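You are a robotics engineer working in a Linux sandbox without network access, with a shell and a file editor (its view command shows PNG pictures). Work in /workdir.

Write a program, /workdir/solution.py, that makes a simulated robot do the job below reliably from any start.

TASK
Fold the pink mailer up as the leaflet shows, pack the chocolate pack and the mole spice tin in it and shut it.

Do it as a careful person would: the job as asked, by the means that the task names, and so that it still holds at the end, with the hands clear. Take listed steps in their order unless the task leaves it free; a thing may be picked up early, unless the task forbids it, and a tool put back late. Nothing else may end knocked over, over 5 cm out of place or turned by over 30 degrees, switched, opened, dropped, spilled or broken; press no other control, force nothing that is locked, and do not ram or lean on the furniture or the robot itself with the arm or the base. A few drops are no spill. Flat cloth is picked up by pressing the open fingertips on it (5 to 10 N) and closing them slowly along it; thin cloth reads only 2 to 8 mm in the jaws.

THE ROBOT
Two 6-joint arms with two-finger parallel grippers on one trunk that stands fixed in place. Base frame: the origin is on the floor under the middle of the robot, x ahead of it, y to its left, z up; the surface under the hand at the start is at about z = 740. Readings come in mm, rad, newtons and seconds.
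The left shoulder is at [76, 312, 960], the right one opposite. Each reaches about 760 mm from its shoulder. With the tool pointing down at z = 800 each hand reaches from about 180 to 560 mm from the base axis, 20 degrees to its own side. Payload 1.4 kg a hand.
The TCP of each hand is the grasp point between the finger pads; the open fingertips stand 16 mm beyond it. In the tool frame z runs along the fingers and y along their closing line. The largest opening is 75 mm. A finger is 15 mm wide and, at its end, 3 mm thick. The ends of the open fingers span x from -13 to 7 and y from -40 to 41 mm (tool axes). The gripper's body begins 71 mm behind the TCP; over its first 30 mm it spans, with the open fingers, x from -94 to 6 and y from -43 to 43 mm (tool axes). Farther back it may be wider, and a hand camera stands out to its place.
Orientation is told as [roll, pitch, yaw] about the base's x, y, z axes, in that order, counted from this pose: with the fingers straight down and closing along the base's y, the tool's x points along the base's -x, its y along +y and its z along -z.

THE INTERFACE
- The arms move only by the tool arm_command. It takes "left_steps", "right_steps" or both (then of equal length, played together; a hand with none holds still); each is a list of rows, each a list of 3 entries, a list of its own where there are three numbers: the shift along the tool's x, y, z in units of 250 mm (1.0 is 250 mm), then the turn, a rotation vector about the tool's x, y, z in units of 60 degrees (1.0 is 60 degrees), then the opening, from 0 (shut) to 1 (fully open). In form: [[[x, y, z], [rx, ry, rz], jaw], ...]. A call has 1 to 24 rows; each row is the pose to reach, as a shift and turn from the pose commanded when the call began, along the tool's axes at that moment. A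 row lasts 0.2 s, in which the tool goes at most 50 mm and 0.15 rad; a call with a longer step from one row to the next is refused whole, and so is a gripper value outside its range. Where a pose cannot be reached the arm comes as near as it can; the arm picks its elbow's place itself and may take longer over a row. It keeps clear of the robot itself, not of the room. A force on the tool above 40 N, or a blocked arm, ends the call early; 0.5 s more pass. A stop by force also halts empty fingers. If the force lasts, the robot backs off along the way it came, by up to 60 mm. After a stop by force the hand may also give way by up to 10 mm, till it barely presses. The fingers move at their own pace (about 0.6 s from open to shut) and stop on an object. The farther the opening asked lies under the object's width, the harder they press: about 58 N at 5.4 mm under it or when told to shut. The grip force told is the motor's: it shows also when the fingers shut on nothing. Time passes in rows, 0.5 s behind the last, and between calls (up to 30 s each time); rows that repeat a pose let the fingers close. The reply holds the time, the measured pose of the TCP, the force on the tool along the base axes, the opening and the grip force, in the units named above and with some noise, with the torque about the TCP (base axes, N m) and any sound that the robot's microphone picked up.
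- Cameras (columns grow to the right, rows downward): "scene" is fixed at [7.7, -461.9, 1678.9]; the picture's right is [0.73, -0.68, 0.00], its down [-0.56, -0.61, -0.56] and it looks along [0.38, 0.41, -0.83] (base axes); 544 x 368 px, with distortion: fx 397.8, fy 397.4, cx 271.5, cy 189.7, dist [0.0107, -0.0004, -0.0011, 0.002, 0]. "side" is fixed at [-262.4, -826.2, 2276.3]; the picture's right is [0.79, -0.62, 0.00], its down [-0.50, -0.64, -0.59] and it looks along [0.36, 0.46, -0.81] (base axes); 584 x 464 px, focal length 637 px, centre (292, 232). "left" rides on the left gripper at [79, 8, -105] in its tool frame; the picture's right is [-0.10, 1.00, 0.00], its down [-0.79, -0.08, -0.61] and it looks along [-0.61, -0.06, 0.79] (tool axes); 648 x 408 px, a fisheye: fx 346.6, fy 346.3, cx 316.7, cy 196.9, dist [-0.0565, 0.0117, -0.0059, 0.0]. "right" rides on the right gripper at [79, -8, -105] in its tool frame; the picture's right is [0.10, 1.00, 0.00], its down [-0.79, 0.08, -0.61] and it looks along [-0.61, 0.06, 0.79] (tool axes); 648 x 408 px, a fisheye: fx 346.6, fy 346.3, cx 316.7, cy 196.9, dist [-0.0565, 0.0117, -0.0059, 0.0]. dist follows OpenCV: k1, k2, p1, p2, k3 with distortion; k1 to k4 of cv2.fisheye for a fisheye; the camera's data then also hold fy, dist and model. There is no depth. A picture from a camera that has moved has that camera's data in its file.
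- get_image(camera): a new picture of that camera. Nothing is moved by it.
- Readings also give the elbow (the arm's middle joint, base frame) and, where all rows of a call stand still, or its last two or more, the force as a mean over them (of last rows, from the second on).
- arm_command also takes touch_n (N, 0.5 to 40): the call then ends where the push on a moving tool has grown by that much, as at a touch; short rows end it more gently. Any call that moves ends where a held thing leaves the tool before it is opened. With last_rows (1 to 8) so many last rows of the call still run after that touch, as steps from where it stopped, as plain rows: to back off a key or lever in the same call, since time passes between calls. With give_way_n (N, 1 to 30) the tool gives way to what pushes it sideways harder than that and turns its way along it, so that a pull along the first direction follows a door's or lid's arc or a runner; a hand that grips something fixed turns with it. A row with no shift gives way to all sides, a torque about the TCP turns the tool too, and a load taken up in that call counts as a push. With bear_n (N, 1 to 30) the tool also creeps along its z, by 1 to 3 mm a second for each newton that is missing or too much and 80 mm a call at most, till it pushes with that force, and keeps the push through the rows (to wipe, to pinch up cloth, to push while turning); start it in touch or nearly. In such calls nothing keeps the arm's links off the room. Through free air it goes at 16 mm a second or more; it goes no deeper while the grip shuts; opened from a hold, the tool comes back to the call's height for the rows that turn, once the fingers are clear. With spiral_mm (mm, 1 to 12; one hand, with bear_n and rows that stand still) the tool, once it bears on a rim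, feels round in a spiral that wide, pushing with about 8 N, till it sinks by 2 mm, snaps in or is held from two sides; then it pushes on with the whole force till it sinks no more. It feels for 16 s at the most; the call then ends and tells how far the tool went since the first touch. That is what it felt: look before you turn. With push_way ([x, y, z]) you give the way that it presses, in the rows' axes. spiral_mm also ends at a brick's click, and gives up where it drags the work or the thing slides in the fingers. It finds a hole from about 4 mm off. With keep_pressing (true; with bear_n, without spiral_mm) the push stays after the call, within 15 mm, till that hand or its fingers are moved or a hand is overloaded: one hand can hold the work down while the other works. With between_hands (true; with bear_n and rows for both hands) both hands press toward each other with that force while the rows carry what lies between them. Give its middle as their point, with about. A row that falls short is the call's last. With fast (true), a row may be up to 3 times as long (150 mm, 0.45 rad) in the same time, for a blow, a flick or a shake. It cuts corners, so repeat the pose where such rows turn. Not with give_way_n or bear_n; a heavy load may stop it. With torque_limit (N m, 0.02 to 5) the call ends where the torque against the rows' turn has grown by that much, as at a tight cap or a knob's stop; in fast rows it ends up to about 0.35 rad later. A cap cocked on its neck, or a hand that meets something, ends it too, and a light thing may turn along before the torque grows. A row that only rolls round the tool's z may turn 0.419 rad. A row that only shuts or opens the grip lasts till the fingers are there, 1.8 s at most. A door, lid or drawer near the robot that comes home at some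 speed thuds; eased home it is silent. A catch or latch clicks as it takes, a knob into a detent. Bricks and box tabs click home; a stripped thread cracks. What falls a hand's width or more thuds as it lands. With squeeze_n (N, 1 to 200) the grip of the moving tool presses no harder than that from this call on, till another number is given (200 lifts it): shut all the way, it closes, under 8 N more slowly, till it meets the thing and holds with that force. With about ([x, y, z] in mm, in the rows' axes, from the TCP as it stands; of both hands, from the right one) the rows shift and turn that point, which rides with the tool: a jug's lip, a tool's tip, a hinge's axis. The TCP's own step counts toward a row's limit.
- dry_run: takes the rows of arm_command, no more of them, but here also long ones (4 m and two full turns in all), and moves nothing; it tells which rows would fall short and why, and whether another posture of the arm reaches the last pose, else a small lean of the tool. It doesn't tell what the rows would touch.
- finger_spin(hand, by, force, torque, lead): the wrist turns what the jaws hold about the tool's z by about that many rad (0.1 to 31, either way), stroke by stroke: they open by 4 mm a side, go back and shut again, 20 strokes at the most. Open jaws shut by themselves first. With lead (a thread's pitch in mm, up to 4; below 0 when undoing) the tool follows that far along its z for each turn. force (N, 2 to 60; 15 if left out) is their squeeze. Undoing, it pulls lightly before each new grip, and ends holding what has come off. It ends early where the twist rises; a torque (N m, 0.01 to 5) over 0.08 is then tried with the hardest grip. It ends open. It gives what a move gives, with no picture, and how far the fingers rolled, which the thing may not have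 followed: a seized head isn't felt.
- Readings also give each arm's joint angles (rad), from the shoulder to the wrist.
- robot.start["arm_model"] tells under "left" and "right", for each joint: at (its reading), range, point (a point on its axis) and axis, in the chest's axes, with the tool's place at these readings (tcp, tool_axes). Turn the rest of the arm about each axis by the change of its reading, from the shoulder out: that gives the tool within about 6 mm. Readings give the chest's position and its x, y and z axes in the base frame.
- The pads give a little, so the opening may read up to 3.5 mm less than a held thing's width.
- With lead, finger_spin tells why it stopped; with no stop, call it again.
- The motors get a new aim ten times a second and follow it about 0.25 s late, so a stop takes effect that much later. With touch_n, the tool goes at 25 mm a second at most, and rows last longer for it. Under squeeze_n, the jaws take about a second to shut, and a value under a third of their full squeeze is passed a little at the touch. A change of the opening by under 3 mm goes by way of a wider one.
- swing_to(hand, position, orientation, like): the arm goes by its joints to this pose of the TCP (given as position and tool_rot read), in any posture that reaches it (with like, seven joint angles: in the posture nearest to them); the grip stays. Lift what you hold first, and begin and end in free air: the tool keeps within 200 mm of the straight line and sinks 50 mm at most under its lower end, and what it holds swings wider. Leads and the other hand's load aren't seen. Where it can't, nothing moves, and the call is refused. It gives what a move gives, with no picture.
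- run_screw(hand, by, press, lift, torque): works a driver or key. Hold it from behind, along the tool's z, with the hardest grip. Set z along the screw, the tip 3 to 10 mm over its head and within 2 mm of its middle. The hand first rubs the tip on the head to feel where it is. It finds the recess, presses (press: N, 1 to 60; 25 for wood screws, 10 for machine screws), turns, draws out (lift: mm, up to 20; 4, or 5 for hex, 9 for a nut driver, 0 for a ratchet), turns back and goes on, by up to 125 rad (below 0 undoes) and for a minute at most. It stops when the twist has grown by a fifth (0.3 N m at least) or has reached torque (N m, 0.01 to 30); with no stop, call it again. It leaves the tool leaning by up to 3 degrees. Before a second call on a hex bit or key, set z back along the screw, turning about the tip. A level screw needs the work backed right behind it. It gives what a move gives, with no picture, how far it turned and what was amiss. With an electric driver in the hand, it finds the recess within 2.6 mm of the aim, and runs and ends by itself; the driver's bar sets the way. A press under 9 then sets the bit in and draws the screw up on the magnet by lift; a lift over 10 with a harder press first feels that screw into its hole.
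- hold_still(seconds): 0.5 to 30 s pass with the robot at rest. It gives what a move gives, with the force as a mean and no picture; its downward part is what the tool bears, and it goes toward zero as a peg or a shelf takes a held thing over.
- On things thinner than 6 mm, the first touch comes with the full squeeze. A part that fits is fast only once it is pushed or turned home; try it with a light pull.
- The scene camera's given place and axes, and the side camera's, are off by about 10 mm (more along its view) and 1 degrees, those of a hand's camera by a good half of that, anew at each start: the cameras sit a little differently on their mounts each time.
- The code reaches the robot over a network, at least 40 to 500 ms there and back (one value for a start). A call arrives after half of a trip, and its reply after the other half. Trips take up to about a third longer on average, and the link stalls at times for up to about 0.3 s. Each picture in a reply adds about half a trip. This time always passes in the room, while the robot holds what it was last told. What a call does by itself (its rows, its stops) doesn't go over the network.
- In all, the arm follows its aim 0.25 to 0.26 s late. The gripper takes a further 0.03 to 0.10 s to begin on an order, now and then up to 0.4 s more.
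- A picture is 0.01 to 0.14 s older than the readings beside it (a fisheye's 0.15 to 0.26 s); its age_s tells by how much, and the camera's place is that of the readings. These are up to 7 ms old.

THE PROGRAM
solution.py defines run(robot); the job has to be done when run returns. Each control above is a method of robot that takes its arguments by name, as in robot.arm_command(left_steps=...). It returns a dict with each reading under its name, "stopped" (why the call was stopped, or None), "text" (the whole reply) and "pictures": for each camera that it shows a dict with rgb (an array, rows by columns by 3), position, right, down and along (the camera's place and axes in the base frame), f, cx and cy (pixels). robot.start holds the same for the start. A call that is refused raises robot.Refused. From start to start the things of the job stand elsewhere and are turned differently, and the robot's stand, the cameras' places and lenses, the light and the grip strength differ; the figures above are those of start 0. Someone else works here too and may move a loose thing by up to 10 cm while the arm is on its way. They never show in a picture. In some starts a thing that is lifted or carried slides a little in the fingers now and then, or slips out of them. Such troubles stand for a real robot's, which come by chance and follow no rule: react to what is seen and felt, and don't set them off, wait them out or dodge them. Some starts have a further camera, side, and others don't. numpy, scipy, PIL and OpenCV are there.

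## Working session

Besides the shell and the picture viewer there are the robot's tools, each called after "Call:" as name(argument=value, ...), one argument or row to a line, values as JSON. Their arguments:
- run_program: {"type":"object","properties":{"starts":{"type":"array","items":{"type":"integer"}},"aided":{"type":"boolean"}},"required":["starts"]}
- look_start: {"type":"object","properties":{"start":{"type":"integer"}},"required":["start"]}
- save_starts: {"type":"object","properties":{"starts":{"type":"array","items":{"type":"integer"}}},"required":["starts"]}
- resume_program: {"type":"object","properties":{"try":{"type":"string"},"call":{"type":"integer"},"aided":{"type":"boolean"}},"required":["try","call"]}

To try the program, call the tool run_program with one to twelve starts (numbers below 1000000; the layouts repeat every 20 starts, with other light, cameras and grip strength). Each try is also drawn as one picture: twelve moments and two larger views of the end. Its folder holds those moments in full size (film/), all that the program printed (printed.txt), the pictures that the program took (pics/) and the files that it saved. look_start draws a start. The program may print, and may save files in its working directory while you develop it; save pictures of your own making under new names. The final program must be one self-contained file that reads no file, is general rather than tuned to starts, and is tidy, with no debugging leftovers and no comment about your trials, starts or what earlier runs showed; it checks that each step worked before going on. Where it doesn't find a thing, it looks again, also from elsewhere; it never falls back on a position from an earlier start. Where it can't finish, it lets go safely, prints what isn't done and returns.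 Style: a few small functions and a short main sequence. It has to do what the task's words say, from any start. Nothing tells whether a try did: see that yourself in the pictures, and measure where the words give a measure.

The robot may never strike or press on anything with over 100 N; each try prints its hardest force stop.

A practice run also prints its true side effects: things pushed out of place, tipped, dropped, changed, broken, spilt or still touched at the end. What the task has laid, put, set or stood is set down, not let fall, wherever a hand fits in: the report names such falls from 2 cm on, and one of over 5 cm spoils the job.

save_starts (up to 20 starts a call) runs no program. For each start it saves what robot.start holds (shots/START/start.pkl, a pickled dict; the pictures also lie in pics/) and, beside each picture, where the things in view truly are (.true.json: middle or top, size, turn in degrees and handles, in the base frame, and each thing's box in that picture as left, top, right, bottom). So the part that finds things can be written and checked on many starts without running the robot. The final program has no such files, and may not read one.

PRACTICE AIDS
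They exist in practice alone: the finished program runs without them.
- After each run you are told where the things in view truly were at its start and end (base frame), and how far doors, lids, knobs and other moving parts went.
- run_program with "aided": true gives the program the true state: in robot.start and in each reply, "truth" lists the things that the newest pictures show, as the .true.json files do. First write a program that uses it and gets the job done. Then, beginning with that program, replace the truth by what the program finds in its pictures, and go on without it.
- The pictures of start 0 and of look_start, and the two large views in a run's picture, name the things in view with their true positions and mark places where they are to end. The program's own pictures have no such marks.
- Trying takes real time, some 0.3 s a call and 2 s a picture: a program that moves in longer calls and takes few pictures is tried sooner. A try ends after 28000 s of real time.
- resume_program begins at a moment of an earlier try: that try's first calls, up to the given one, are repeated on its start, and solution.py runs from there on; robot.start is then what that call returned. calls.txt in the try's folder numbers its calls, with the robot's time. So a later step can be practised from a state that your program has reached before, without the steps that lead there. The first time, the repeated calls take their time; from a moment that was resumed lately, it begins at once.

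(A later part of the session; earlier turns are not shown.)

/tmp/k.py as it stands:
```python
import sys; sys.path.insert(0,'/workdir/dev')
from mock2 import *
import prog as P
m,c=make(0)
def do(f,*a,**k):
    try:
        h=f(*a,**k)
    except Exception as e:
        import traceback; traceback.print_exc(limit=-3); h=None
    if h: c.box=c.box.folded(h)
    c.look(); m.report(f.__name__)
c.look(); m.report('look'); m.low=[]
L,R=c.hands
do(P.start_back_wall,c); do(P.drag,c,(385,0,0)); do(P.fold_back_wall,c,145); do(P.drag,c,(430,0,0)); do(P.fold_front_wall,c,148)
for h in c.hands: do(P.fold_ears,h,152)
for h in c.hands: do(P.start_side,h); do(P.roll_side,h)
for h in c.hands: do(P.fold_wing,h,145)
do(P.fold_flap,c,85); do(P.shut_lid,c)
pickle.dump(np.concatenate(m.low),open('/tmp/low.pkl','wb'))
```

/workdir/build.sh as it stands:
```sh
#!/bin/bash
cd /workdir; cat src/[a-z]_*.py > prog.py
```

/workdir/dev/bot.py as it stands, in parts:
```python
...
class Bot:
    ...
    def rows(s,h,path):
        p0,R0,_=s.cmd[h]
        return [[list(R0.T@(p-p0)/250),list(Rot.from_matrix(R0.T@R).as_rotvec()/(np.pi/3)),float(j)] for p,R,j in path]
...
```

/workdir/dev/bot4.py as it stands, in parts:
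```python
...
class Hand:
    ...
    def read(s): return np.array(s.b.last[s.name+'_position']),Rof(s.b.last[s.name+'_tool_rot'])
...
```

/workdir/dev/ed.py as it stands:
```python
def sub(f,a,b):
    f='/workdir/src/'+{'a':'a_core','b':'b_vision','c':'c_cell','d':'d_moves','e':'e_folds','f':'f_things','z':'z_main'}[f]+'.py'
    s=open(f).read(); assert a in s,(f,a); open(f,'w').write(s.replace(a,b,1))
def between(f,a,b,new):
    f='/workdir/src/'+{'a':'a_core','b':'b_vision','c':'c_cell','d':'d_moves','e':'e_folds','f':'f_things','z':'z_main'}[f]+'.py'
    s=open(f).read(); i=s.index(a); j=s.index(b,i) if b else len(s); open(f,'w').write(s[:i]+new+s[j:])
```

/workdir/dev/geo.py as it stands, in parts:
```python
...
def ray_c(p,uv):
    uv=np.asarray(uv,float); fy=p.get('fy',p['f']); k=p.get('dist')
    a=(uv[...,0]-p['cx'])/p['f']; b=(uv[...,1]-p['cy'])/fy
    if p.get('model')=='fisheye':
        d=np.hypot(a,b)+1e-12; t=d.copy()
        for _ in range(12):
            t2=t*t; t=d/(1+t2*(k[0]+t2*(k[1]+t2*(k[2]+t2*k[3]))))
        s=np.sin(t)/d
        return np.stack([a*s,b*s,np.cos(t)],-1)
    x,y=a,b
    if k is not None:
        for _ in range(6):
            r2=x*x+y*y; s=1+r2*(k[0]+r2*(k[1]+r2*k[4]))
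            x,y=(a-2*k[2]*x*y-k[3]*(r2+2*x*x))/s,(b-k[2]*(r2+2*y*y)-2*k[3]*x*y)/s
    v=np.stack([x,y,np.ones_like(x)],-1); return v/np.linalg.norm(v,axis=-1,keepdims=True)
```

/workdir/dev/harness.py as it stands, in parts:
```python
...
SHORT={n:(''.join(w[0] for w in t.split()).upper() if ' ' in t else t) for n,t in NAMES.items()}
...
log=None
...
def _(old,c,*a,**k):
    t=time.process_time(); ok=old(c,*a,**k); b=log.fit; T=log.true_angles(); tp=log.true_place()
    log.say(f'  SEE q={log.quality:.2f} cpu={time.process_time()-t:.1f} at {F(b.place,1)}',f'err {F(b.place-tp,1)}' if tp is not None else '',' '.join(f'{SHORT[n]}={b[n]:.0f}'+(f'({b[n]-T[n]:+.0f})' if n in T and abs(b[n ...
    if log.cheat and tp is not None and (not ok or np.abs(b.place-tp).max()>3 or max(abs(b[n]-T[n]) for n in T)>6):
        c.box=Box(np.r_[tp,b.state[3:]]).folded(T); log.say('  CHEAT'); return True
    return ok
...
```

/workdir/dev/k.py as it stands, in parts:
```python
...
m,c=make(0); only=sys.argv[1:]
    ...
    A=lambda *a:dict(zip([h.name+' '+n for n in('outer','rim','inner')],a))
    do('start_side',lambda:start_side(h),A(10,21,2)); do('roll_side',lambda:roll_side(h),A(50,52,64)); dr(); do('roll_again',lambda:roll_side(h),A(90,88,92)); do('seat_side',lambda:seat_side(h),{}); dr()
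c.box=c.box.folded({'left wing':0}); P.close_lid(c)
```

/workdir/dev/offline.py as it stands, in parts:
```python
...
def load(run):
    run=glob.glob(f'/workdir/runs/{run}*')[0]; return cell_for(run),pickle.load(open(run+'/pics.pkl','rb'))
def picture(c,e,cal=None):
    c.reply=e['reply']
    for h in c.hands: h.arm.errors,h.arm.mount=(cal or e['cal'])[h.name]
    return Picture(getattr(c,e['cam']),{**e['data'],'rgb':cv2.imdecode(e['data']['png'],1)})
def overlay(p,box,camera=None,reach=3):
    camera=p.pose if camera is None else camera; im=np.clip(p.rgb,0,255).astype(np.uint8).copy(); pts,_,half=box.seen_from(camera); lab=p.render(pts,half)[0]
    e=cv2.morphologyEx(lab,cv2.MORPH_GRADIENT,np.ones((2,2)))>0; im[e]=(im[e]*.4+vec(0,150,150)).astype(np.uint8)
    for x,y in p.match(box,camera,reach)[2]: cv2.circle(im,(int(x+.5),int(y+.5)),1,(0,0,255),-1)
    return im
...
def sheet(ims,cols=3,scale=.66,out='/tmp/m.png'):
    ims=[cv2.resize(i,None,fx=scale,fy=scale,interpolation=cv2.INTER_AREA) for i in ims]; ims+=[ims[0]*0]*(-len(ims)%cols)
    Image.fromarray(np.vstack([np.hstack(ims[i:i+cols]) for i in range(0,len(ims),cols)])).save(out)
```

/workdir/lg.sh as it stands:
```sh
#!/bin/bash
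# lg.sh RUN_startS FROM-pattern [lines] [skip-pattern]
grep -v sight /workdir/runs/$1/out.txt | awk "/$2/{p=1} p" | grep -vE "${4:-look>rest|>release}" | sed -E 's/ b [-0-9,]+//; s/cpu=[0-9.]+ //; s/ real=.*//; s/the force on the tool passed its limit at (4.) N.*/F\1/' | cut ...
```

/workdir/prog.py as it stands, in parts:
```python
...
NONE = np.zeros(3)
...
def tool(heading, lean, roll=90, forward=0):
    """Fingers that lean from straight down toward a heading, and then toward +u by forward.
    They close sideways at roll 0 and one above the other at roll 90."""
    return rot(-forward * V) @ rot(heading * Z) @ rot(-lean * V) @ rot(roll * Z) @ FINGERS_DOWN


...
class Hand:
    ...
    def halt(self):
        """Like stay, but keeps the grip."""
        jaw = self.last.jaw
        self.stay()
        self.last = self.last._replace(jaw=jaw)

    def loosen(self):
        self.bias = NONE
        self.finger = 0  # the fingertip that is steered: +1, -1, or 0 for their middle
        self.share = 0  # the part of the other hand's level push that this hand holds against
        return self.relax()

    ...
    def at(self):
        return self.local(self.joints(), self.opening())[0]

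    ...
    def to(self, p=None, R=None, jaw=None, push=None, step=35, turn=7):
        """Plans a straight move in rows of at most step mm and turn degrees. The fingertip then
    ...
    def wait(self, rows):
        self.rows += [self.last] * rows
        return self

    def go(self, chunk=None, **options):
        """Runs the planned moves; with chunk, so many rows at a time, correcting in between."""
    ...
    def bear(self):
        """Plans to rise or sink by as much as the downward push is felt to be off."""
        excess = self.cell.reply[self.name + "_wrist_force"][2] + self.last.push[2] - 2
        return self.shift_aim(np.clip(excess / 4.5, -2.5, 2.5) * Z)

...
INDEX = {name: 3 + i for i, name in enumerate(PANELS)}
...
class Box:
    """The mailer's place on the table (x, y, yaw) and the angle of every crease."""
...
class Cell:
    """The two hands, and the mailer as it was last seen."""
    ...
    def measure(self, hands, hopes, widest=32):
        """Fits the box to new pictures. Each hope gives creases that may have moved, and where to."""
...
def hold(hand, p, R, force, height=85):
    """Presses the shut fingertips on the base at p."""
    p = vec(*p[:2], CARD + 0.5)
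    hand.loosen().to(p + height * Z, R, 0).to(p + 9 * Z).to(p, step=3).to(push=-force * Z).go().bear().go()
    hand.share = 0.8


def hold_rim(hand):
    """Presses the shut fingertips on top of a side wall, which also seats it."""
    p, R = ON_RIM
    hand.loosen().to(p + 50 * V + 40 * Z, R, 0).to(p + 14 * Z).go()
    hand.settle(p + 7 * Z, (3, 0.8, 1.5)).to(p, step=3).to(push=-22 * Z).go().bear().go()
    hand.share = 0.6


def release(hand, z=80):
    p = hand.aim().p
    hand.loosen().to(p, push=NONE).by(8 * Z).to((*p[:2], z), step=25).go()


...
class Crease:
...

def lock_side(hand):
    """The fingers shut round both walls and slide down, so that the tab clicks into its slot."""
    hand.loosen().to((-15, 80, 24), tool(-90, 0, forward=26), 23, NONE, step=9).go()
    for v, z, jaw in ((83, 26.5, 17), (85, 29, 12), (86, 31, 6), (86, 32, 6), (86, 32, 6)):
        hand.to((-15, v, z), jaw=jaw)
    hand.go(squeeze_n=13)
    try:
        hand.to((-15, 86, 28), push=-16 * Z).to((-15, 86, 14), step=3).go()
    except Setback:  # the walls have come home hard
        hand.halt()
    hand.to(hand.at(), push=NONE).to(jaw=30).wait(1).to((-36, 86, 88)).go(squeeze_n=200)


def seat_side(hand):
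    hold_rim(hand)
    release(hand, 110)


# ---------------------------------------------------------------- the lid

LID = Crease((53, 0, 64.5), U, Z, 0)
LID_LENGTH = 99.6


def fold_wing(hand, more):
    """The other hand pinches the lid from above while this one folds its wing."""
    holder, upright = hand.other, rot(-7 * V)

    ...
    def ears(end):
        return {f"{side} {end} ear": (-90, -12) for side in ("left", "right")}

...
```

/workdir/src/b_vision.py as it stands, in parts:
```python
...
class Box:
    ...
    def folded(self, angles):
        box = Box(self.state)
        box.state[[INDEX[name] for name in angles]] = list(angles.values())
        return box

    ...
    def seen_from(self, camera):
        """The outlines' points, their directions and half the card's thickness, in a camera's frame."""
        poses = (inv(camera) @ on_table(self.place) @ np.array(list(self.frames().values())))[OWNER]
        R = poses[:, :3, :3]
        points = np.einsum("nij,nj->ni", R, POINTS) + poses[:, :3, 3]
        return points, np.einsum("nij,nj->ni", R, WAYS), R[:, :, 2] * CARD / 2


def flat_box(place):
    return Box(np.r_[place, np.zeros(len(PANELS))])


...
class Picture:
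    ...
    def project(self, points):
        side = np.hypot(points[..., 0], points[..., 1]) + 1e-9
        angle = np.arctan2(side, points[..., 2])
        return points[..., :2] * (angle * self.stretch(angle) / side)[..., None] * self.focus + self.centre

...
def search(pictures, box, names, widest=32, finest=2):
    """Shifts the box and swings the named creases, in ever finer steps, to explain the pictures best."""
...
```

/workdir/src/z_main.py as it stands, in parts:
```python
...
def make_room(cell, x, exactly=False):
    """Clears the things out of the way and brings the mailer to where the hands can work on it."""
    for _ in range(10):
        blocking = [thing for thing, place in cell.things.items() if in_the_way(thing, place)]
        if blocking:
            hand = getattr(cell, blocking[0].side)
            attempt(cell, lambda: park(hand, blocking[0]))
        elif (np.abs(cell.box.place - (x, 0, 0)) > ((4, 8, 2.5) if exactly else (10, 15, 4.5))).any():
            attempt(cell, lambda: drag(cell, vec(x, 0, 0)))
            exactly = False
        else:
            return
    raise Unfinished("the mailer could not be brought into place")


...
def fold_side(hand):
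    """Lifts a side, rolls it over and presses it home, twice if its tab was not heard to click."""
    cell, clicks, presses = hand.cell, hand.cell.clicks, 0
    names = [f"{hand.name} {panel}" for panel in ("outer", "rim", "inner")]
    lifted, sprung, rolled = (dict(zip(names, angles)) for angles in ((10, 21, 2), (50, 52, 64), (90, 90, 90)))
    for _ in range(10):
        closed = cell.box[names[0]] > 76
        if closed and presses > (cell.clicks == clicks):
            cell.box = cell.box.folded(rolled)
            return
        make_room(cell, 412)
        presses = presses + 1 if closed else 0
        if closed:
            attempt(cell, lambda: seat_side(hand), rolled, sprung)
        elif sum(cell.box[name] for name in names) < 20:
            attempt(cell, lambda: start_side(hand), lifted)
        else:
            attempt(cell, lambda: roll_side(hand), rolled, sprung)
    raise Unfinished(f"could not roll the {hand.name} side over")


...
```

```bash
cd /workdir; for s in 3 4 5 6 8 10; do echo "## $s"; grep -B1 -E "lock_side|click" runs/075_start$s/out.txt | grep -E "lock_side|click|reach" | sed -E 's/ b [-0-9,]+//; s/roll_side>//; s/ r[0-9] F/ F/; s/ (L|R)(F|B)E=[0-9]+//g' | cut -c1-130; done; ./lg.sh 075_start5 'MARK seat_side call=323' 22
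```

```text
## 3
313 lock_side: l -12.9,78.8,25.7 e -2,1,-2 F -2,1,2 j23 LOW=89 LWT=95 LIW=66 box=4,1,1
314 lock_side: l -13.0,82.4,30.9 e -2,4,1 F 5,-3,-5 j18 g9 LWT=85 LIW=82
315 lock_side: l -15.6,82.7,16.4 e 1,3,-2 F -4,2,28 j19 g16 LOW=90 LWT=83 LIW=84
  EXTRA ['heard: click']
316 lock_side: l -36.5,86.7,85.9 e 0,-1,2 F 0,0,-3 j30 LWT=82 LIW=97
365 reach: r -15.8,67.8,26.8 e -1,-3,0 F -2,3,4 j24 RIW=63
366 lock_side: r -14.5,79.8,25.5 e 0,0,-1 F 2,-1,3 j23 g3 RIW=66
367 lock_side: r -13.9,83.1,28.5 e -1,3,3 F 2,-1,-8 j18 g9 RWT=83 RIW=84
368 lock_side: r -14.6,84.4,16.2 e 0,2,-2 F -4,2,26 j18 g16 ROW=90 RWT=76 RIW=93
  EXTRA ['heard: click']
369 lock_side: r -36.4,86.9,86.5 e 0,-1,1 F 1,0,-3 j30 RWT=81 RIW=98
## 4
324 reach: l -15.0,67.2,27.4 e -2,-2,-0 F -1,3,4 j25 LIW=59
325 lock_side: l -14.3,80.4,26.3 e -1,0,-2 F -3,4,4 j24 g6 LIW=62
326 lock_side: l -13.7,83.4,29.2 e -1,3,3 F 2,0,-7 j19 g10 BW=85 LOW=89 LWT=85 LIW=81
327 lock_side: l -16.1,85.2,14.7 e 1,1,-1 F -6,2,29 j20 g16 LOW=90 LWT=82 LIW=84
  EXTRA ['heard: click']
328 lock_side: l -35.7,86.1,85.9 e 0,0,2 F 1,1,-2 j30 LIW=98
375 reach: r -16.2,64.5,28.3 e -1,0,-1 F 1,-1,3 j29 RIW=59
376 lock_side: r -14.6,79.5,26.5 e 0,0,-2 F 3,-1,5 j22 g5 ROW=90 RWT=94 RIW=67
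377 lock_side: r -13.9,83.7,29.8 e -1,2,2 F 0,0,-7 j17 g6 ROW=89 RWT=80 RIW=88 box=1,-1,-0
378 lock_side: r -14.1,84.5,13.8 e -1,1,0 F -1,2,16 j15 g10 ROW=90 RWT=72 RIW=101
379 lock_side: r -35.6,85.9,86.6 e 0,0,1 F 0,0,-2 j30 ROW=51 RWT=55 RIW=57
397 reach: r -15.3,63.9,29.4 e -2,1,-2 F 1,1,3 j29 ROW=88 RIW=78 box=3,-3,0
398 lock_side: r -13.7,81.4,26.7 e -1,-1,-3 F 1,1,2 j22 ROW=90 RWT=79 RIW=84
399 lock_side: r -15.1,87.5,31.6 e 0,-1,0 F 3,-1,-5 j9.1 g26 RWT=69 RIW=111
  EXTRA ['heard: click']
400 lock_side: r -18.7,91.7,19.2 e 4,-6,-5 F -9,4,35 j9.0 g27 RWT=93 RIW=87
401 lock_side: r -36.5,85.4,86.7 e 0,1,1 F 0,1,-3 j30 RIW=86
## 5
315 reach: l -15.6,66.6,27.6 e -2,-2,-1 F -1,1,3 j26 LIW=60
316 lock_side: l -14.6,80.8,25.6 e 0,-1,-2 F -1,2,3 j23 BW=85 LOW=89 LWT=94 LIW=67
317 lock_side: l -14.1,83.5,29.2 e -1,3,3 F 2,0,-8 j17 g9 LOW=90 LWT=78 LIW=91
318 lock_side: l -15.1,85.4,12.4 e 0,1,2 F -1,1,15 j15 g8 LWT=72 LIW=102
319 lock_side: l -37.5,84.1,85.1 e 1,2,3 F 2,0,-2 j30 LWT=70 LIW=107
375 reach: r -16.1,65.6,27.1 e -1,-1,-0 F 0,1,3 j28 g3 ROW=89 RIW=62
376 lock_side: r -15.0,81.6,24.5 e 0,-2,-1 F -4,4,4 j23 g3 BW=85 RWT=94 RIW=68
377 lock_side: r -14.7,86.0,29.0 e 0,0,3 F -2,4,-7 j16 g6 RWT=76 RIW=95
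378 lock_side: r -14.5,87.1,12.1 e 0,-1,2 F -2,1,17 j14 g10 LIW=105 ROW=90 RWT=70 RIW=104 box=3,-3,0
379 lock_side: r -37.1,85.4,84.5 e 1,1,3 F 0,1,-2 j30 ROW=51 RWT=54 RIW=58 box=3,-4,0
397 reach: r -15.5,65.4,28.1 e -2,0,-1 F -3,2,1 j28 g5 LIW=104 RWT=75 RIW=81
398 lock_side: r -13.9,81.1,25.4 e -1,-1,-1 F -2,3,2 j24 ROW=90 RWT=77 RIW=85
399 lock_side: r -14.6,87.1,28.9 e 0,-1,3 F 6,-1,-6 j9.2 g16 LWT=71 RWT=69 RIW=111
  EXTRA ['heard: click']
400 lock_side: r -14.3,88.7,12.4 e -1,-3,2 F -1,1,17 j9.1 g11 RWT=89 RIW=91
401 lock_side: r -36.1,85.5,85.5 e 0,1,2 F 2,-2,-2 j30 RWT=88 box=1,-3,-0
## 6
324 reach: l -17.2,66.9,26.7 e 0,-2,0 F -2,4,5 j27 LIW=59
325 lock_side: l -15.8,82.2,24.9 e 1,-2,-1 F -3,5,4 j24 g4 LWT=97 LIW=64
326 lock_side: l -15.8,85.0,28.6 e 1,1,3 F 6,-2,-6 j18 g8 BW=85 LOW=90 LWT=78 LIW=91
327 lock_side: l -16.3,89.0,7.9 e 1,-3,6 F -1,0,8 j9.0 g9 LWT=75 LIW=106
328 lock_side: l -35.5,84.7,85.6 e -1,1,2 F 1,1,-3 j30 LWT=79 LIW=100
  EXTRA ['heard: click']
376 reach: r -16.1,68.1,27.1 e -1,-3,-0 F -1,2,4 j24 ROW=89 RIW=61
377 lock_side: r -15.2,80.0,25.8 e 0,0,-2 F -2,0,4 j24 ROW=90 RIW=63 box=3,-1,-0
378 lock_side: r -14.9,83.5,28.8 e 0,2,3 F 4,-2,-7 j18 g8 ROW=89 RWT=86 RIW=80
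379 lock_side: r -14.6,83.8,12.5 e 0,2,2 F 0,1,13 j18 g9 RWT=77 RIW=94 box=3,-2,-0
380 lock_side: r -35.9,85.3,86.2 e 0,1,2 F -2,1,-1 j30 ROW=51 RWT=56 RIW=57
413 reach: r -14.7,65.4,28.7 e -3,0,-2 F -2,4,3 j26 RWT=78 RIW=79
414 lock_side: r -13.3,80.5,25.2 e -2,0,-1 F 3,-2,0 j23 RWT=80 RIW=82
415 lock_side: r -14.0,87.1,29.9 e -1,-1,2 F 1,1,-7 j9.4 g14 RWT=70 RIW=110
  EXTRA ['heard: click']
416 lock_side: r -13.0,89.1,13.9 e -2,-3,0 F -3,1,19 j8.9 g15 RWT=85 RIW=95
417 lock_side: r -35.3,84.2,85.2 e -1,2,3 F 1,1,-2 j30 RIW=94
## 8
342 reach: l -16.9,65.6,27.4 e 0,-1,-0 F -1,3,3 j26 LIW=62
343 lock_side: l -15.5,80.3,24.7 e 1,0,-1 F -4,4,4 j22 g4 LWT=95 LIW=68
344 lock_side: l -15.0,84.6,29.3 e 0,1,3 F -1,2,-6 j15 g9 LOW=90 LWT=75 LIW=96
  EXTRA ['heard: click']
345 lock_side: l -16.4,87.8,13.5 e 1,-2,0 F -2,0,21 j8.9 g21 LWT=80 LIW=100
346 lock_side: l -36.4,86.2,85.1 e 0,0,3 F 0,0,-3 j30 LWT=81 LIW=99
401 reach: r -16.9,64.9,27.7 e 0,0,-1 F 2,-1,2 j26 RWT=94 RIW=63
402 lock_side: r -15.7,79.5,25.4 e 1,1,-1 F -3,4,4 j22 g10 ROW=90 RWT=92 RIW=70
403 lock_side: r -14.9,84.0,30.7 e 0,2,1 F 4,-2,-3 j16 g8 RWT=76 RIW=94 box=1,-1,1
404 lock_side: r -17.2,86.8,8.7 e 2,-1,5 F 2,-2,8 j9.2 g10 RWT=70 RIW=110
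405 lock_side: r -37.3,86.6,87.0 e 1,-1,1 F 1,1,-3 j30 RWT=77 RIW=102
  EXTRA ['heard: click']
## 10
298 reach: l -16.3,66.2,27.2 e -1,-1,-0 F -2,2,3 j26 LWT=97 LIW=60
299 lock_side: l -15.1,80.5,25.3 e 0,0,-1 F -4,3,3 j24 g2 LIW=64
300 lock_side: l -14.4,83.2,28.8 e -1,3,3 F 4,-1,-6 j18 g12 LWT=82 LIW=84
301 lock_side: l -13.7,84.0,14.6 e -1,2,-1 F -5,2,23 j19 g14 LOW=90 LWT=78 LIW=91 box=3,3,1
  EXTRA ['heard: click']
302 lock_side: l -36.0,85.7,88.3 e 0,0,-0 F 0,0,-2 j30 LWT=82 LIW=97 box=4,3,1
350 reach: r -15.8,64.3,28.8 e -1,1,-2 F 0,0,3 j29 RIW=58
351 lock_side: r -13.6,80.5,25.8 e -1,0,-2 F 0,1,3 j22 g15 BW=86 ROW=90 RWT=93 RIW=68
352 lock_side: r -13.1,84.2,29.9 e -2,2,2 F 4,-1,-9 j17 g10 ROW=89 RWT=78 RIW=90
353 lock_side: r -13.4,86.2,10.9 e -2,0,3 F 1,0,13 j14 g9 ROW=90 RWT=69 RIW=106
354 lock_side: r -36.4,85.4,87.2 e 0,1,1 F -1,2,-2 j30 RWT=70 RIW=107
387 reach: r -15.2,64.9,29.2 e -2,0,-2 F -3,2,3 j28 g7 ROW=88 RWT=75 RIW=81
388 lock_side: r -13.7,81.7,26.0 e -1,-2,-2 F -3,3,2 j23 ROW=89 RWT=78 RIW=86
389 lock_side: r -13.6,87.1,29.9 e -1,-1,2 F 4,-1,-8 j8.9 g22 ROW=90 RWT=70 RIW=110
  EXTRA ['heard: click']
390 lock_side: r -15.9,90.7,17.3 e 1,-5,-3 F -6,2,31 j9.2 g24 RWT=88 RIW=92
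391 lock_side: r -35.2,87.4,87.6 e -1,-1,0 F 0,0,-2 j30 RIW=91 box=5,-2,0
MARK seat_side call=323 t=580
324 seat_side>hold_rim: l -22.8,84.7,82.1 e 3,0,-2 r0 F -3,1,2 j0 box=0,0,0
325 hold_rim>settle: l -22.1,84.5,74.7 e 2,0,-1 r0 F 0,0,2 j0 
326 seat_side>hold_rim: l -24.3,82.9,64.5 e 4,2,2 r1 F -5,6,25 j0 LBE=90 box=1,-1,0
327 seat_side>hold_rim: l -24.4,82.9,64.5 e 4,2,2 r1 F -3,5,24 j0 
  SEE q=0.83 at 424.8,6.5,0.3 err 1.0,1.3,-0.6 FW=86 BW=85 LFE=90 LBE=89 LLW=11 LOW=87(-3) LWT=58(-12) LIW=115(+8) RFE=88 RBE=93(-3)
  CHEAT
MARK drag call=331 t=592
332 attempt>drag: l -21.8,83.4,67.3 e 2,1,-1 r1 F -3,3,12 j0 | r -8.5,123.8,3.9 e 1,-2,1 r1 F -3,1,9 j0 LFE=90 LBE=90 box=1,-1,0
333 attempt>drag: l -26.1,78.6,68.3 e -4,1,-1 r1 F 4,4,7 j0 | r -14.5,125.9,3.6 e -7,1,1 r2 F 4,1,7 j0 b 0,0,-0 LFE=91 LBE=91 LWT=69 box=-2,-3,0
334 attempt>drag: l -32.8,77.1,68.4 e -3,4,-1 r1 F 5,2,7 j0 | r -21.7,128.0,3.6 e -9,0,1 r2 F 6,0,7 j0 b -9,1,-0 LBE=90 box=-9,-5,0
335 attempt>drag: l -22.9,81.3,88.4 e 1,0,2 r0 F 0,0,-2 j0 | r -7.9,123.6,88.9 e 0,0,1 r0 F 0,0,-2 j0 LFE=89 LBE=89 LWT=70 box=2,-1,1
  SEE q=0.78 at 416.5,-1.1,0.4 err 2.5,-0.1,-0.6 FW=86 BW=83 LFE=89 LBE=89 LLW=11 LOW=86(-4) LWT=69 LIW=107 RFE=89 RBE=95
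MARK seat_side call=338 t=606
339 seat_side>hold_rim: l -23.0,84.2,81.0 e 3,0,-1 r0 F -3,3,-0 j0 BW=84 box=-3,0,1
340 hold_rim>settle: l -22.4,84.0,75.2 e 2,0,-2 r0 F 0,0,2 j0 
341 hold_rim>settle: l -22.2,84.0,72.9 e 2,0,-1 r0 F -1,0,2 j0 
342 seat_side>hold_rim: l -23.4,81.8,63.9 e 3,3,1 r1 F -4,3,24 j0 LFE=90 LBE=90 LIW=106 box=-1,-2,-0
343 seat_side>hold_rim: l -23.5,81.8,64.2 e 3,3,1 r2 F -3,5,25 j0 
  SEE q=0.83 at 418.2,-4.6,-0.0 err 1.2,-0.7,0.0 FW=86 BW=83 LFE=89 LBE=89 LLW=11 LOW=87(-3) LWT=63(-7) LIW=107 RFE=89 RBE=94
  CHEAT
MARK start_side call=347 t=618
```

```bash
cd /workdir; cat > /tmp/e.py <<'E'
import sys; sys.path.insert(0,'dev')
from ed import *
sub('d','.to(p, step=3).to(push=-force * Z).go().bear().go()\n    hand.share = 0.8','.to(p, step=3).to(push=-12 * Z).go()\n    hand.bear().to(push=-force * Z).go()\n    hand.share = 0.8')
sub('d','.to(p, step=3).to(push=-22 * Z).go().bear().go()','.to(p, step=3).to(push=-12 * Z).go()\n    hand.bear().to(push=-22 * Z).go()')
between('e','def lock_side(','# ---------------------------------------------------------------- the lid','''def lock_side(hand):
    """The fingers shut round both walls and slide down, ever more firmly, till the tab clicks into its slot."""
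    clicks = hand.cell.clicks
    for squeeze in (22, 28, 34):
        hand.loosen().to(jaw=max(23, hand.last.jaw)).to((-15, 80, 24), tool(-90, 0, forward=26), 23, NONE, step=9).go()
        for v, z, jaw in ((83, 26.5, 17), (85, 29, 12), (86, 31, 5), (86, 32, 5), (86, 32, 5)):
            hand.to((-15, v, z), jaw=jaw)
        hand.go(squeeze_n=squeeze)
        try:
            hand.to((-15, 86, 28), push=-16 * Z).to((-15, 86, 14), step=3).go()
        except Setback:  # the walls have come home hard
            hand.halt()
        hand.to(hand.at(), push=NONE)
        if hand.cell.clicks > clicks:
            break
    hand.to(jaw=30).wait(1).to((-36, 86, 88)).go(squeeze_n=200)


def seat_side(hand, lock_anew):
    if lock_anew:
        hand.loosen().to((-45, 84, 110), tool(-90, 0, forward=26), 38).to((-20, 82, 40), step=15).go()
        lock_side(hand)
    hold_rim(hand)
    release(hand, 110)


''')
sub('z','''    """Lifts a side, rolls it over and presses it home, twice if its tab was not heard to click."""''','''    """Lifts a side, rolls it over and presses it home. Till its tab is heard to click, it is locked anew."""''')
sub('z','for _ in range(10):\n        closed','for _ in range(12):\n        closed')
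sub('z','if closed and presses > (cell.clicks == clicks):','if closed and presses > 2 * (cell.clicks == clicks):')
sub('z','seat_side(hand), rolled','seat_side(hand, cell.clicks == clicks), rolled')
s=open('dev/harness.py').read()
s=s.replace("    t=time.process_time(); ok=old(c,*a,**k); b=log.fit","    t=time.process_time(); ok=old(c,*a,**k); log.pics[-1]['args']=a[1:]; b=log.fit")
open('dev/harness.py','w').write(s)
s=open('dev/k.py').read(); s=s.replace("seat_side(h)","seat_side(h,True)"); open('dev/k.py','w').write(s)
E
python3 /tmp/e.py; ./build.sh; python3 dev/k.py seat_side
python3 - <<'E'
import re,glob
for f in sorted(glob.glob('/workdir/runs/075*/out.txt')):
    L=open(f).read().split('\n'); print('##',f.split('/')[-2],sum('SEE' in l for l in L)); mark=''
    for i,l in enumerate(L):
        if l.startswith('MARK'): mark=l[5:].split(' t=')[0].replace('call=','').replace('fold the ','')
        if 'SEE' in l and 'CHEAT' in L[i+1] and 't=10' not in L[i]:
            print(' ',mark,re.search(r'q=\S+',l)[0],re.search(r'err \S+',l)[0],' '.join(m[0] for m in re.finditer(r'\w+=-?\d+\(([-+]\d+)\)',l) if abs(int(m[1]))>5))
E
```

```text
== seat_side t=39 calls=18
   seat_side>lock_side lfing-/left rim:-12 lfing-/left inner:-11 lfing-/front:-10 lfing-/left front ear:-8 lfing-/left outer:-5 lfing+/left rim:-2 lfing+/left outer:-2 lfing+/left front ear:1
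== seat_side t=75 calls=36
   seat_side>lock_side rfing+/right rim:-12 rfing+/front:-11 rfing+/right inner:-11 rfing+/right front ear:-8 rfing+/right outer:-5 rfing-/right outer:-2 rfing-/right rim:-2 rfing-/right front ear:1
## 075_start10 31
  roll_side 267 q=0.67 err 0.2,-0.2,-0.2 LWT=90(+8) LIW=90(-7)
  seat_side 313 q=0.77 err 1.3,-0.7,-0.8 LWT=81(-13) LIW=97(+12)
  roll_side 334 q=0.71 err 0.4,-1.3,-0.3 RWT=54(-16) RIW=65(-41)
  drag 358 q=0.69 err 2.1,-0.6,-0.1 ROW=97(+46) RWT=70(+15) RIW=106(+46)
  seat_side 402 q=0.71 err 1.2,-1.4,-0.0 RWT=60(-34) RIW=92(+6)
  pack 417 q=0.66 err 2.1,-2.3,-0.5 RWT=88(-6)
  shut the lid 510 q=0.53 err 2.5,-0.2,-0.7 TF=114(+26)
## 075_start3 30
  roll_side 279 q=0.60 err 0.4,-0.3,-0.6 LWT=63(-20)
  seat_side 329 q=0.79 err 0.8,-1.0,-0.4 LWT=58(-36)
  roll_side 349 q=0.70 err 1.0,1.2,-0.2 RWT=91(+10) RIW=90(-8)
  seat_side 373 q=0.73 err 1.1,0.5,-0.3 RWT=80(-14) RIW=98(+13)
  pack 405 q=0.69 err 1.1,0.8,0.1 RWT=88(-6)
  shut the lid 508 q=0.65 err 1.8,-0.1,0.0 TF=115(+27) RWT=88(-6)
## 075_start4 29
  roll_side 293 q=0.59 err 0.2,-0.3,0.0 BW=78(-7) LWT=62(-19)
  seat_side 332 q=0.78 err 0.3,0.3,-0.1 LWT=54(-39) LIW=98(+12)
  roll_side 359 q=0.65 err 1.3,-0.6,-0.2 RIW=47(-10)
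  seat_side 405 q=0.73 err 1.0,-1.2,-0.3 RWT=64(-30) RIW=92(+7)
  drag 413 q=0.65 err 3.3,-1.1,-0.0 
  left wing 454 q=0.64 err 1.5,-1.9,-0.2 LLW=84(-8)
  flap 490 q=0.74 err 3.1,-0.2,0.1 
  shut the lid 505 q=0.62 err 1.9,0.7,-0.9 TF=108(+20)
## 075_start5 42
  roll_side 284 q=0.67 err 1.1,0.7,-0.4 LIW=82(-25)
  seat_side 323 q=0.83 err 1.0,1.3,-0.6 LWT=58(-12) LIW=115(+8)
  seat_side 338 q=0.83 err 1.2,-0.7,0.0 LWT=63(-7)
  start_side 347 q=0.76 err 1.2,-0.2,-0.0 LWT=89(+19) LIW=90(-16)
  roll_side 383 q=0.71 err 0.5,-0.6,0.3 LOW=86(+34) LWT=69(+14) LIW=106(+45) RWT=70(-18) RIW=84(-7)
  seat_side 412 q=0.77 err 1.4,-0.6,0.5 RWT=60(-34) RIW=91(+6)
  left wing 465 q=0.70 err 1.8,-2.1,0.0 LLW=80(-6)
  drag 501 q=0.48 err 1.8,-2.4,0.1 
  shut the lid 524 q=0.72 err 2.2,0.4,-0.0 LWT=58(+14) LIW=61(-13)
  drag 543 q=0.67 err 1.4,-1.8,0.3 LLW=69(-19)
  drag 558 q=0.76 err 1.2,-0.5,0.2 RWT=93(+15) RIW=87(-14)
  drag 565 q=0.72 err 1.8,-0.0,0.2 TF=80(+6)
  drag 593 q=0.76 err 1.1,-0.4,-0.5 RIW=101(-8)
  drag 607 q=0.68 err 0.5,-0.2,0.1 RIW=108(+21)
## 075_start6 34
  start_side 274 q=0.82 err -1.2,-0.4,-0.4 LWT=-5(-26) LIW=27(+27)
  roll_side 293 q=0.70 err -0.1,-0.5,-0.4 LWT=53(-26) LIW=108(+8)
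  seat_side 332 q=0.80 err -0.5,0.2,-0.1 LWT=55(-39) LIW=100(+14)
  roll_side 399 q=0.70 err 1.5,0.2,-0.4 RWT=60(-25) RIW=104(+9)
  seat_side 421 q=0.73 err 1.6,-0.5,-0.1 RWT=53(-41) RIW=92(+7)
  drag 430 q=0.70 err 3.6,-0.7,-0.1 
  left wing 497 q=0.72 err 3.4,-1.2,-0.3 
  drag 534 q=0.71 err 3.0,-0.1,0.5 
  flap 541 q=0.70 err 3.4,-1.4,0.2 
  shut the lid 556 q=0.58 err 2.6,-0.1,0.2 TF=108(+20)
## 075_start8 32
  roll_side 311 q=0.69 err 0.9,0.3,-0.5 LWT=66(-14) LIW=86(-12)
  seat_side 350 q=0.80 err 0.6,0.6,-0.5 LWT=53(-40) LIW=99(+13)
  roll_side 385 q=0.59 err 1.5,-1.2,-0.7 LWT=87(-6) RWT=87(+9) RIW=90(-12)
  seat_side 409 q=0.65 err 0.7,-2.2,-0.5 RWT=78(-16) RIW=101(+16)
  drag 417 q=0.64 err 3.3,0.0,0.3 
  left wing 458 q=0.66 err 3.5,-0.9,-0.4 
  flap 494 q=0.68 err 3.1,-0.8,-0.6 
  shut the lid 509 q=0.61 err 2.2,0.6,-0.4 TF=112(+24)
```

```bash
cd /workdir; cat > /tmp/v.py <<'E'
import sys; sys.path.insert(0,'/workdir/dev')
from offline import *
ims=[]
for run,call in (('075_start6',437),('075_start8',476)):
    c,L=load(run)
    for e in L:
        if e['call'] in (call-1,call):
            p=picture(c,e); b=flat_box(e['place']).folded(e['angles']); im=overlay(p,b); u,v=p.project(b.seen_from(p.pose)[0]).mean(0).astype(int)
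            ims.append(im[40:400,u-190:u+170] if u>190 else im[40:400,:360])
sheet(ims,2,1.9)
E
python3 /tmp/v.py
```

```text
(no output)
```

View /tmp/m.png

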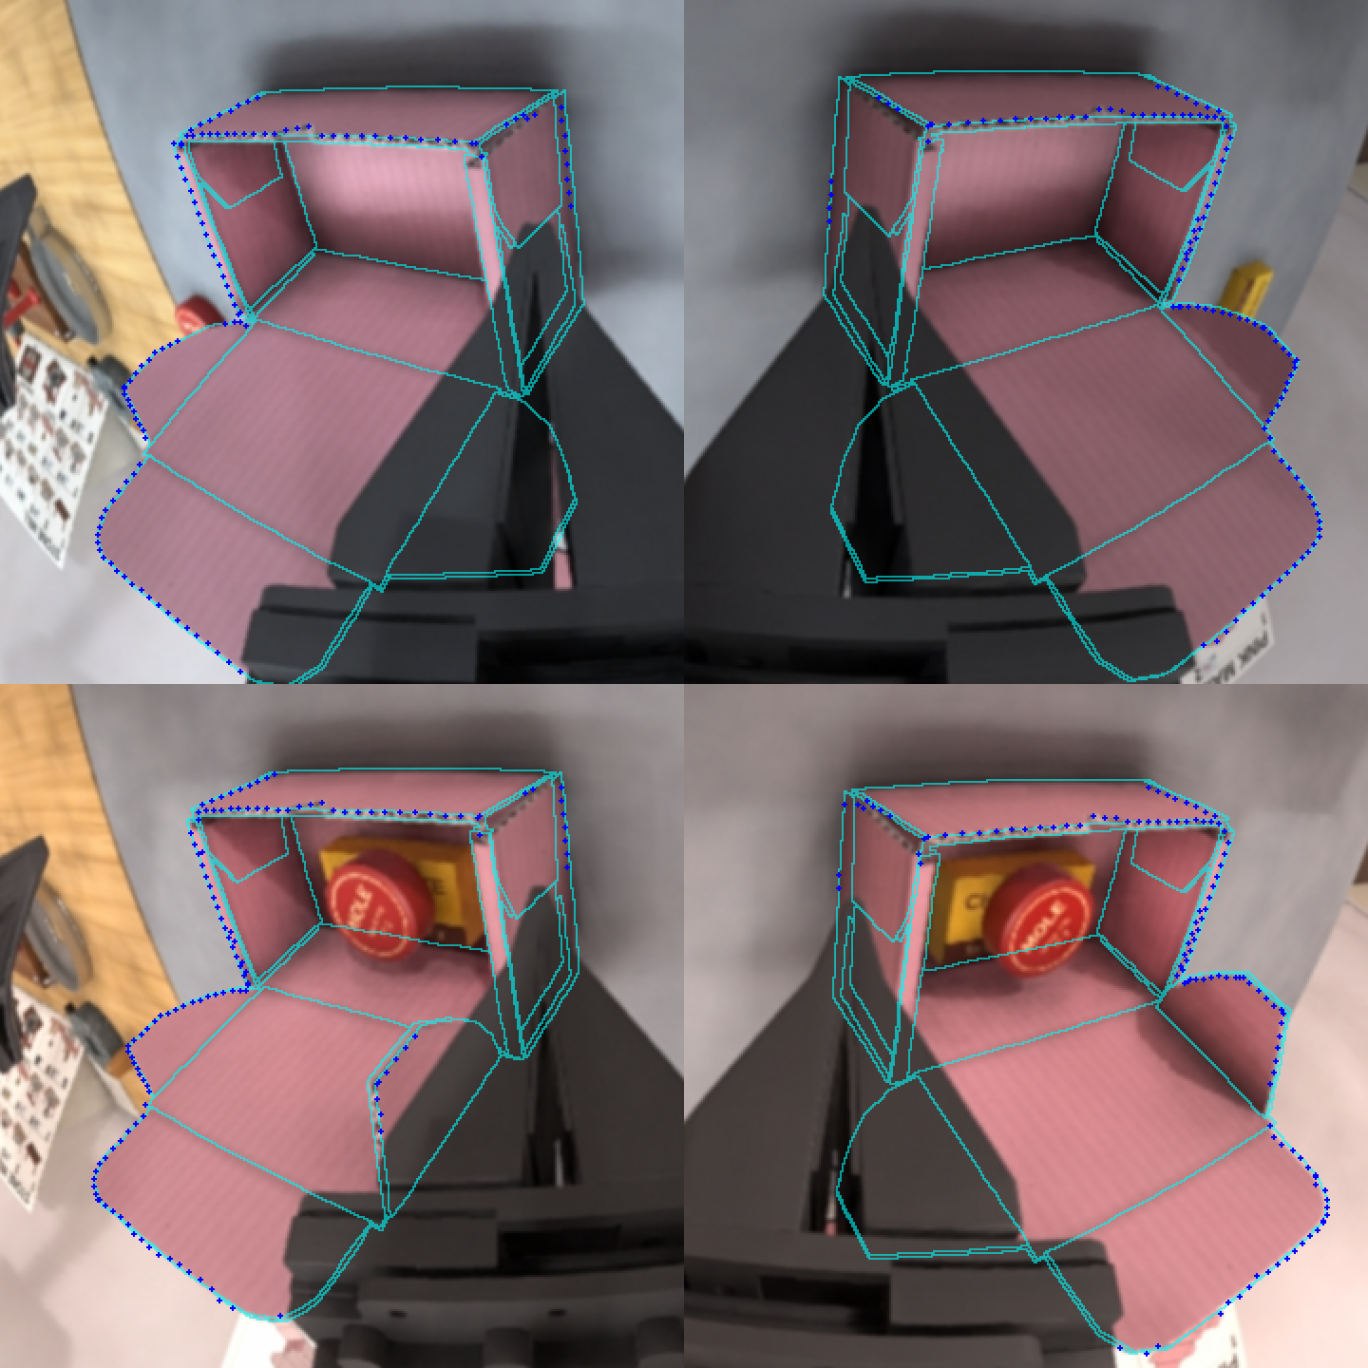

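```bash
cd /workdir; cat > dev/replay.py <<'E'
"""replays every look of some runs without the cheat: replay.py RUN... (env V=1 lists all misses)"""
import sys,os,re; sys.path.insert(0,'/workdir/dev')
from offline import *
import prog,time
from harness import SHORT
from multiprocessing import Pool
def hopes_for(name,prior,n):
    side='left' if n==0 else 'right'; S=lambda *a:dict(zip([side+' '+k for k in('outer','rim','inner')],a)); ears=lambda e:{f'{s} {e} ear':-12 for s in('left','right')}
    T={'lift the back wall':[{'back':28,'left back ear':14}],'fold the back wall up':[{'back':87,**ears('back')}],'lift the front wall':[{'front':48,'left front ear':0}],'fold the front wall up':[{'front':88,**ears('front')}],
     'start_side':[S(10,21,2)],'roll_side':[S(90,90,90),S(50,52,64)],'seat_side':[S(90,90,90),S(50,52,64)],'fold the flap':[{'flap':40}],'shut the lid':[{'lid':90,'flap':88,'back':90}]}
    for s in('left','right'): T[f'fold the {s} ears in']=[{f'{s} {e} ear':90 for e in('front','back')}]; T[f'fold the {s} wing']=[{s+' wing':93}]
    return T.get(name,[])
def looks(run):
    c,L=load(run); marks=[(int(b),a) for a,b in re.findall(r'MARK (.*) call=(\d+)',open(glob.glob(f'/workdir/runs/{run}')[0]+'/out.txt').read())]
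    L=[e for e in L if e['where'].startswith('measure')]; out=[]; n=0; last=''
    for a,b in zip(L[::2],L[1::2]):
        name=([m for k,m in marks if k<a['call']] or ['?'])[-1]
        if name=='start_side' and b['angles'].get('left outer',0)>30: n=1
        out.append((name,a,b,b['args'][0] if 'args' in b else hopes_for(name,None,n)))
    return c,out
def one(run):
    c,LL=looks(run); est=None; rows=[]
    for name,a,b,hopes in LL:
        if run=='075_start5' and b['call']>545: break
        pics=[picture(c,a),picture(c,b)]; it=iter(pics); c.picture=lambda h:next(it)
        prior=Box(a['box'])
        if est is not None:
            st=np.r_[prior.place,est.state[3:]]
            for s in('left','right'):
                if prior[s+' rim']==90: st[[INDEX[s+' '+k] for k in('outer','rim','inner')]]=90
            prior=Box(st)
        c.box=prior; t=time.process_time(); c.last_fit=None
        old=prog.refine
        def refine(*x,**k):
            r=old(*x,**k); c.last_fit=r; return r
        prog.refine=refine; ok=Cell.measure.__closure__[1].cell_contents(c,c.hands,hopes) if False else MEASURE(c,c.hands,tuple(hopes)); prog.refine=old
        est=c.box; T=b['angles']; err={k:est[k]-v for k,v in T.items()}
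        rows.append((run,name,b['call'],ok,c.last_fit[2],est.place-b['place'],err,T,time.process_time()-t))
    return rows
import importlib.util
spec=importlib.util.spec_from_file_location('clean','/workdir/prog.py')
if __name__=='__main__':
    import harness
    MEASURE=[c.cell_contents for c in Cell.measure.__closure__ if getattr(c.cell_contents,'__name__','')=='measure'][0]
    prog.refine=[c.cell_contents for c in prog.refine.__closure__ if getattr(c.cell_contents,'__name__','')=='refine'][0]
    runs=[r.split('/')[-1] for p in sys.argv[1:] for r in sorted(glob.glob(f'/workdir/runs/{p}*'))]
    R=sum(Pool(2).map(one,runs),[]); pickle.dump(R,open('/tmp/replay.pkl','wb'))
    def stage(T): return 'shut' if T.get('lid',0)>60 else 'wings' if T.get('left wing',0)>60 else 'tray' if T.get('right outer',0)>80 else 'half' if T.get('left outer',0)>5 else 'walls' if T.get('front',0)>60 else 'back' if T.get('back',0)>60 else 'flat'
    for s in ('flat','back','walls','half','tray','wings','shut'):
        r=[x for x in R if stage(x[7])==s]
        if not r: continue
        E=np.array([x[5] for x in r]); q=[x[4] for x in r]
        print(f'{s:6}n={len(r)} q {np.min(q):.2f}/{np.mean(q):.2f} mean',E.mean(0),'sd',E.std(0),'max',np.abs(E).max(0),' '.join(f"{SHORT[k]}{np.mean([x[6].get(k,0) for x in r]):+.1f}~{np.std([x[6].get(k,0) for x in r]):.1f}" for k in('front','back','lid','left wing','right wing')))
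    print('cpu',np.mean([x[8] for x in R]).round(2))
    for run,name,call,ok,q,e,err,T,_ in R:
        bad=[f'{SHORT[k]}={T[k]:.0f}{v:+.0f}' for k,v in err.items() if abs(v)>(7 if k[-3:] not in('rim','ner') else 15) and not (k[-3:] in('rim','ner') and T[k.split()[0]+' outer']>80) and not (k=='flap' and T['lid']>80)]
        if bad or not ok or np.abs(e).max()>3.5: print(' ',run,name,call,'' if ok else 'FAIL',f'q={q:.2f}',e,*bad)
E
time python3 dev/replay.py 075
```

```text
flat  n=38 q 0.74/0.78 mean [-0.3 -0.1 -0.1] sd [0.7 0.6 0.3] max [1.7 1.5 0.8] FW-0.9~0.7 BW+0.5~0.3 lid-0.0~0.7 LLW-0.8~1.1 RLW-0.9~0.9
back  n=18 q 0.80/0.85 mean [ 0.  -0.5 -0. ] sd [0.5 0.4 0.3] max [1.  1.5 0.8] FW-0.8~0.5 BW-1.5~1.6 lid+1.1~0.6 LLW-1.1~0.8 RLW+0.0~0.4
walls n=28 q 0.80/0.87 mean [ 0.4 -0.3 -0. ] sd [0.6 0.5 0.3] max [1.5 1.1 0.7] FW-0.3~0.2 BW-0.9~0.5 lid+1.8~0.7 LLW-0.4~0.7 RLW+0.9~0.7
half  n=39 q 0.59/0.75 mean [ 0.6 -0.2 -0.3] sd [0.8 0.7 0.4] max [2.5 1.5 1.1] FW-0.4~0.3 BW-1.2~1.3 lid+1.8~1.0 LLW+0.7~0.7 RLW+0.8~1.2
tray  n=33 q 0.59/0.68 mean [ 1.4 -0.6 -0.1] sd [0.8 0.9 0.3] max [3.5 2.3 0.8] FW-1.2~0.6 BW+0.2~0.6 lid+0.9~0.6 LLW+0.2~0.5 RLW+0.7~0.4
wings n=27 q 0.42/0.69 mean [ 2.  -0.4 -0. ] sd [1.7 0.8 0.9] max [5.9 1.5 4. ] FW-1.4~0.7 BW+0.9~1.6 lid-0.0~1.3 LLW-0.7~1.6 RLW+0.0~0.7
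shut  n=5 q 0.50/0.57 mean [ 2.   0.3 -0.4] sd [0.3 0.4 0.4] max [2.3 0.8 1. ] FW-0.8~0.4 BW+0.9~0.4 lid+6.2~3.6 LLW-0.3~0.3 RLW-0.4~0.5
cpu 1.19
  075_start10 drag 365  q=0.68 [ 2.  -1.2 -0. ] ROW=51+36
  075_start3 start_side 349  q=0.76 [ 1.   0.3 -0.4] RWT=21-29 RIW=0+26
  075_start3 fold the left wing 441  q=0.74 [ 1.9  1.1 -0. ] LFE=89+7
  075_start3 drag 448  q=0.70 [ 2.7  0.3 -0.5] LFE=89+8
  075_start3 fold the left wing 467  q=0.72 [ 2.3  0.9 -0. ] LFE=89+8
  075_start3 drag 474  q=0.73 [ 1.7  0.3 -0. ] LFE=89+9
  075_start3 fold the right wing 492  q=0.70 [ 1.7  0.2 -0.5] LFE=89+10
  075_start3 fold the flap 508  q=0.71 [ 1.7 -0.2  0.4] LFE=89+10 RFE=89-9
  075_start3 shut the lid 527  q=0.64 [ 1.9  0.4 -0. ] LFE=89+10 RFE=89-10
  075_start4 pack 454  q=0.67 [ 1.  -1.8 -0.5] LFE=89+7
  075_start4 fold the left wing 472  q=0.68 [ 1.6 -1.5 -0.2] LFE=89+8
  075_start4 fold the right wing 490  q=0.71 [ 1.5  0.4 -0.3] LFE=89+8
  075_start4 fold the flap 505  q=0.74 [ 3.  -0.1  0.1] LFE=89+9
  075_start4 shut the lid 523  q=0.59 [ 2.   0.5 -1. ] lid=91+9 LFE=89+10
  075_start5 roll_side 405  q=0.66 [ 0.5 -0.5  0.3] LOW=52+37 LWT=55+34 LIW=61+29
  075_start5 drag 412  q=0.66 [ 1.1 -1.3  0.2] LOW=52+32 LWT=48+41 LIW=62+28
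  075_start5 seat_side 420  q=0.71 [ 1.4 -0.2  0.5] LOW=52+33 LWT=48+41 LIW=62+28
  075_start5 drag 427  q=0.64 [ 1.6 -1.1  0. ] LOW=45+35 LWT=52+38 LIW=62+28
  075_start5 pack 445  q=0.61 [ 1.8 -0.3 -0.1] LOW=45+33 LWT=52+40 LIW=62+28
  075_start5 pack 465  q=0.62 [ 0.5 -1.1 -0.1] LOW=45+33 LWT=52+41 LIW=62+28
  075_start5 fold the left wing 483  q=0.62 [ 1.9 -1.5  0. ] LOW=50+24 LWT=56+37 LIW=62+27
  075_start5 fold the right wing 501  q=0.67 [2.1 0.2 0.2] LOW=50+21 LWT=56+37 LIW=62+27
  075_start5 drag 508 FAIL q=0.42 [-5.9  1.1  4. ] BW=84+8 LOW=50+21 LWT=56+37 LIW=62+28
  075_start5 fold the flap 524  q=0.66 [1.7 0.1 0.4] LOW=50+21 LWT=56+37 LIW=62+28
  075_start5 shut the lid 543  q=0.63 [1.1 0.2 0.2] LOW=53+16 LWT=44+50 LIW=74+15
  075_start6 start_side 286  q=0.82 [-1.2 -0.4 -0.4] LWT=21-26 LIW=0+27
  075_start6 drag 293  q=0.81 [-0.  -0.8 -0.2] LWT=21-26 LIW=0+24
  075_start6 roll_side 421  q=0.71 [ 1.4  0.3 -0.4] LFE=89+7
  075_start6 seat_side 430  q=0.78 [ 1.9 -0.4 -0.1] LFE=89+7
  075_start6 drag 437  q=0.71 [ 3.5 -0.7 -0.1] LFE=89+8
  075_start6 pack 454  q=0.70 [ 2.2 -0.1  0. ] LFE=89+8
  075_start6 pack 472  q=0.68 [ 0.5 -0.1 -0.1] LFE=89+8
  075_start6 fold the left wing 490  q=0.70 [ 2.  -0.9 -0.3] LFE=89+9
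  075_start6 drag 497  q=0.71 [ 2.6 -0.1 -0.4] LFE=89+9
  075_start6 fold the left wing 516  q=0.72 [ 3.3 -1.1 -0.4] LFE=89+9
  075_start6 fold the right wing 534  q=0.71 [ 2.4 -1.4  0.1] LFE=89+9
  075_start6 drag 541  q=0.73 [3.2 0.  0.5] LFE=90+9
  075_start6 fold the flap 556  q=0.71 [ 2.8 -1.3  0.1] LFE=89+9
  075_start6 shut the lid 575  q=0.50 [2.3 0.3 0.1] lid=91+9 LFE=89+9
  075_start8 shut the lid 527  q=0.56 [ 1.5  0.8 -0.6] lid=91+10
real	1m59.703s
user	3m54.242s
sys	0m0.456s
```

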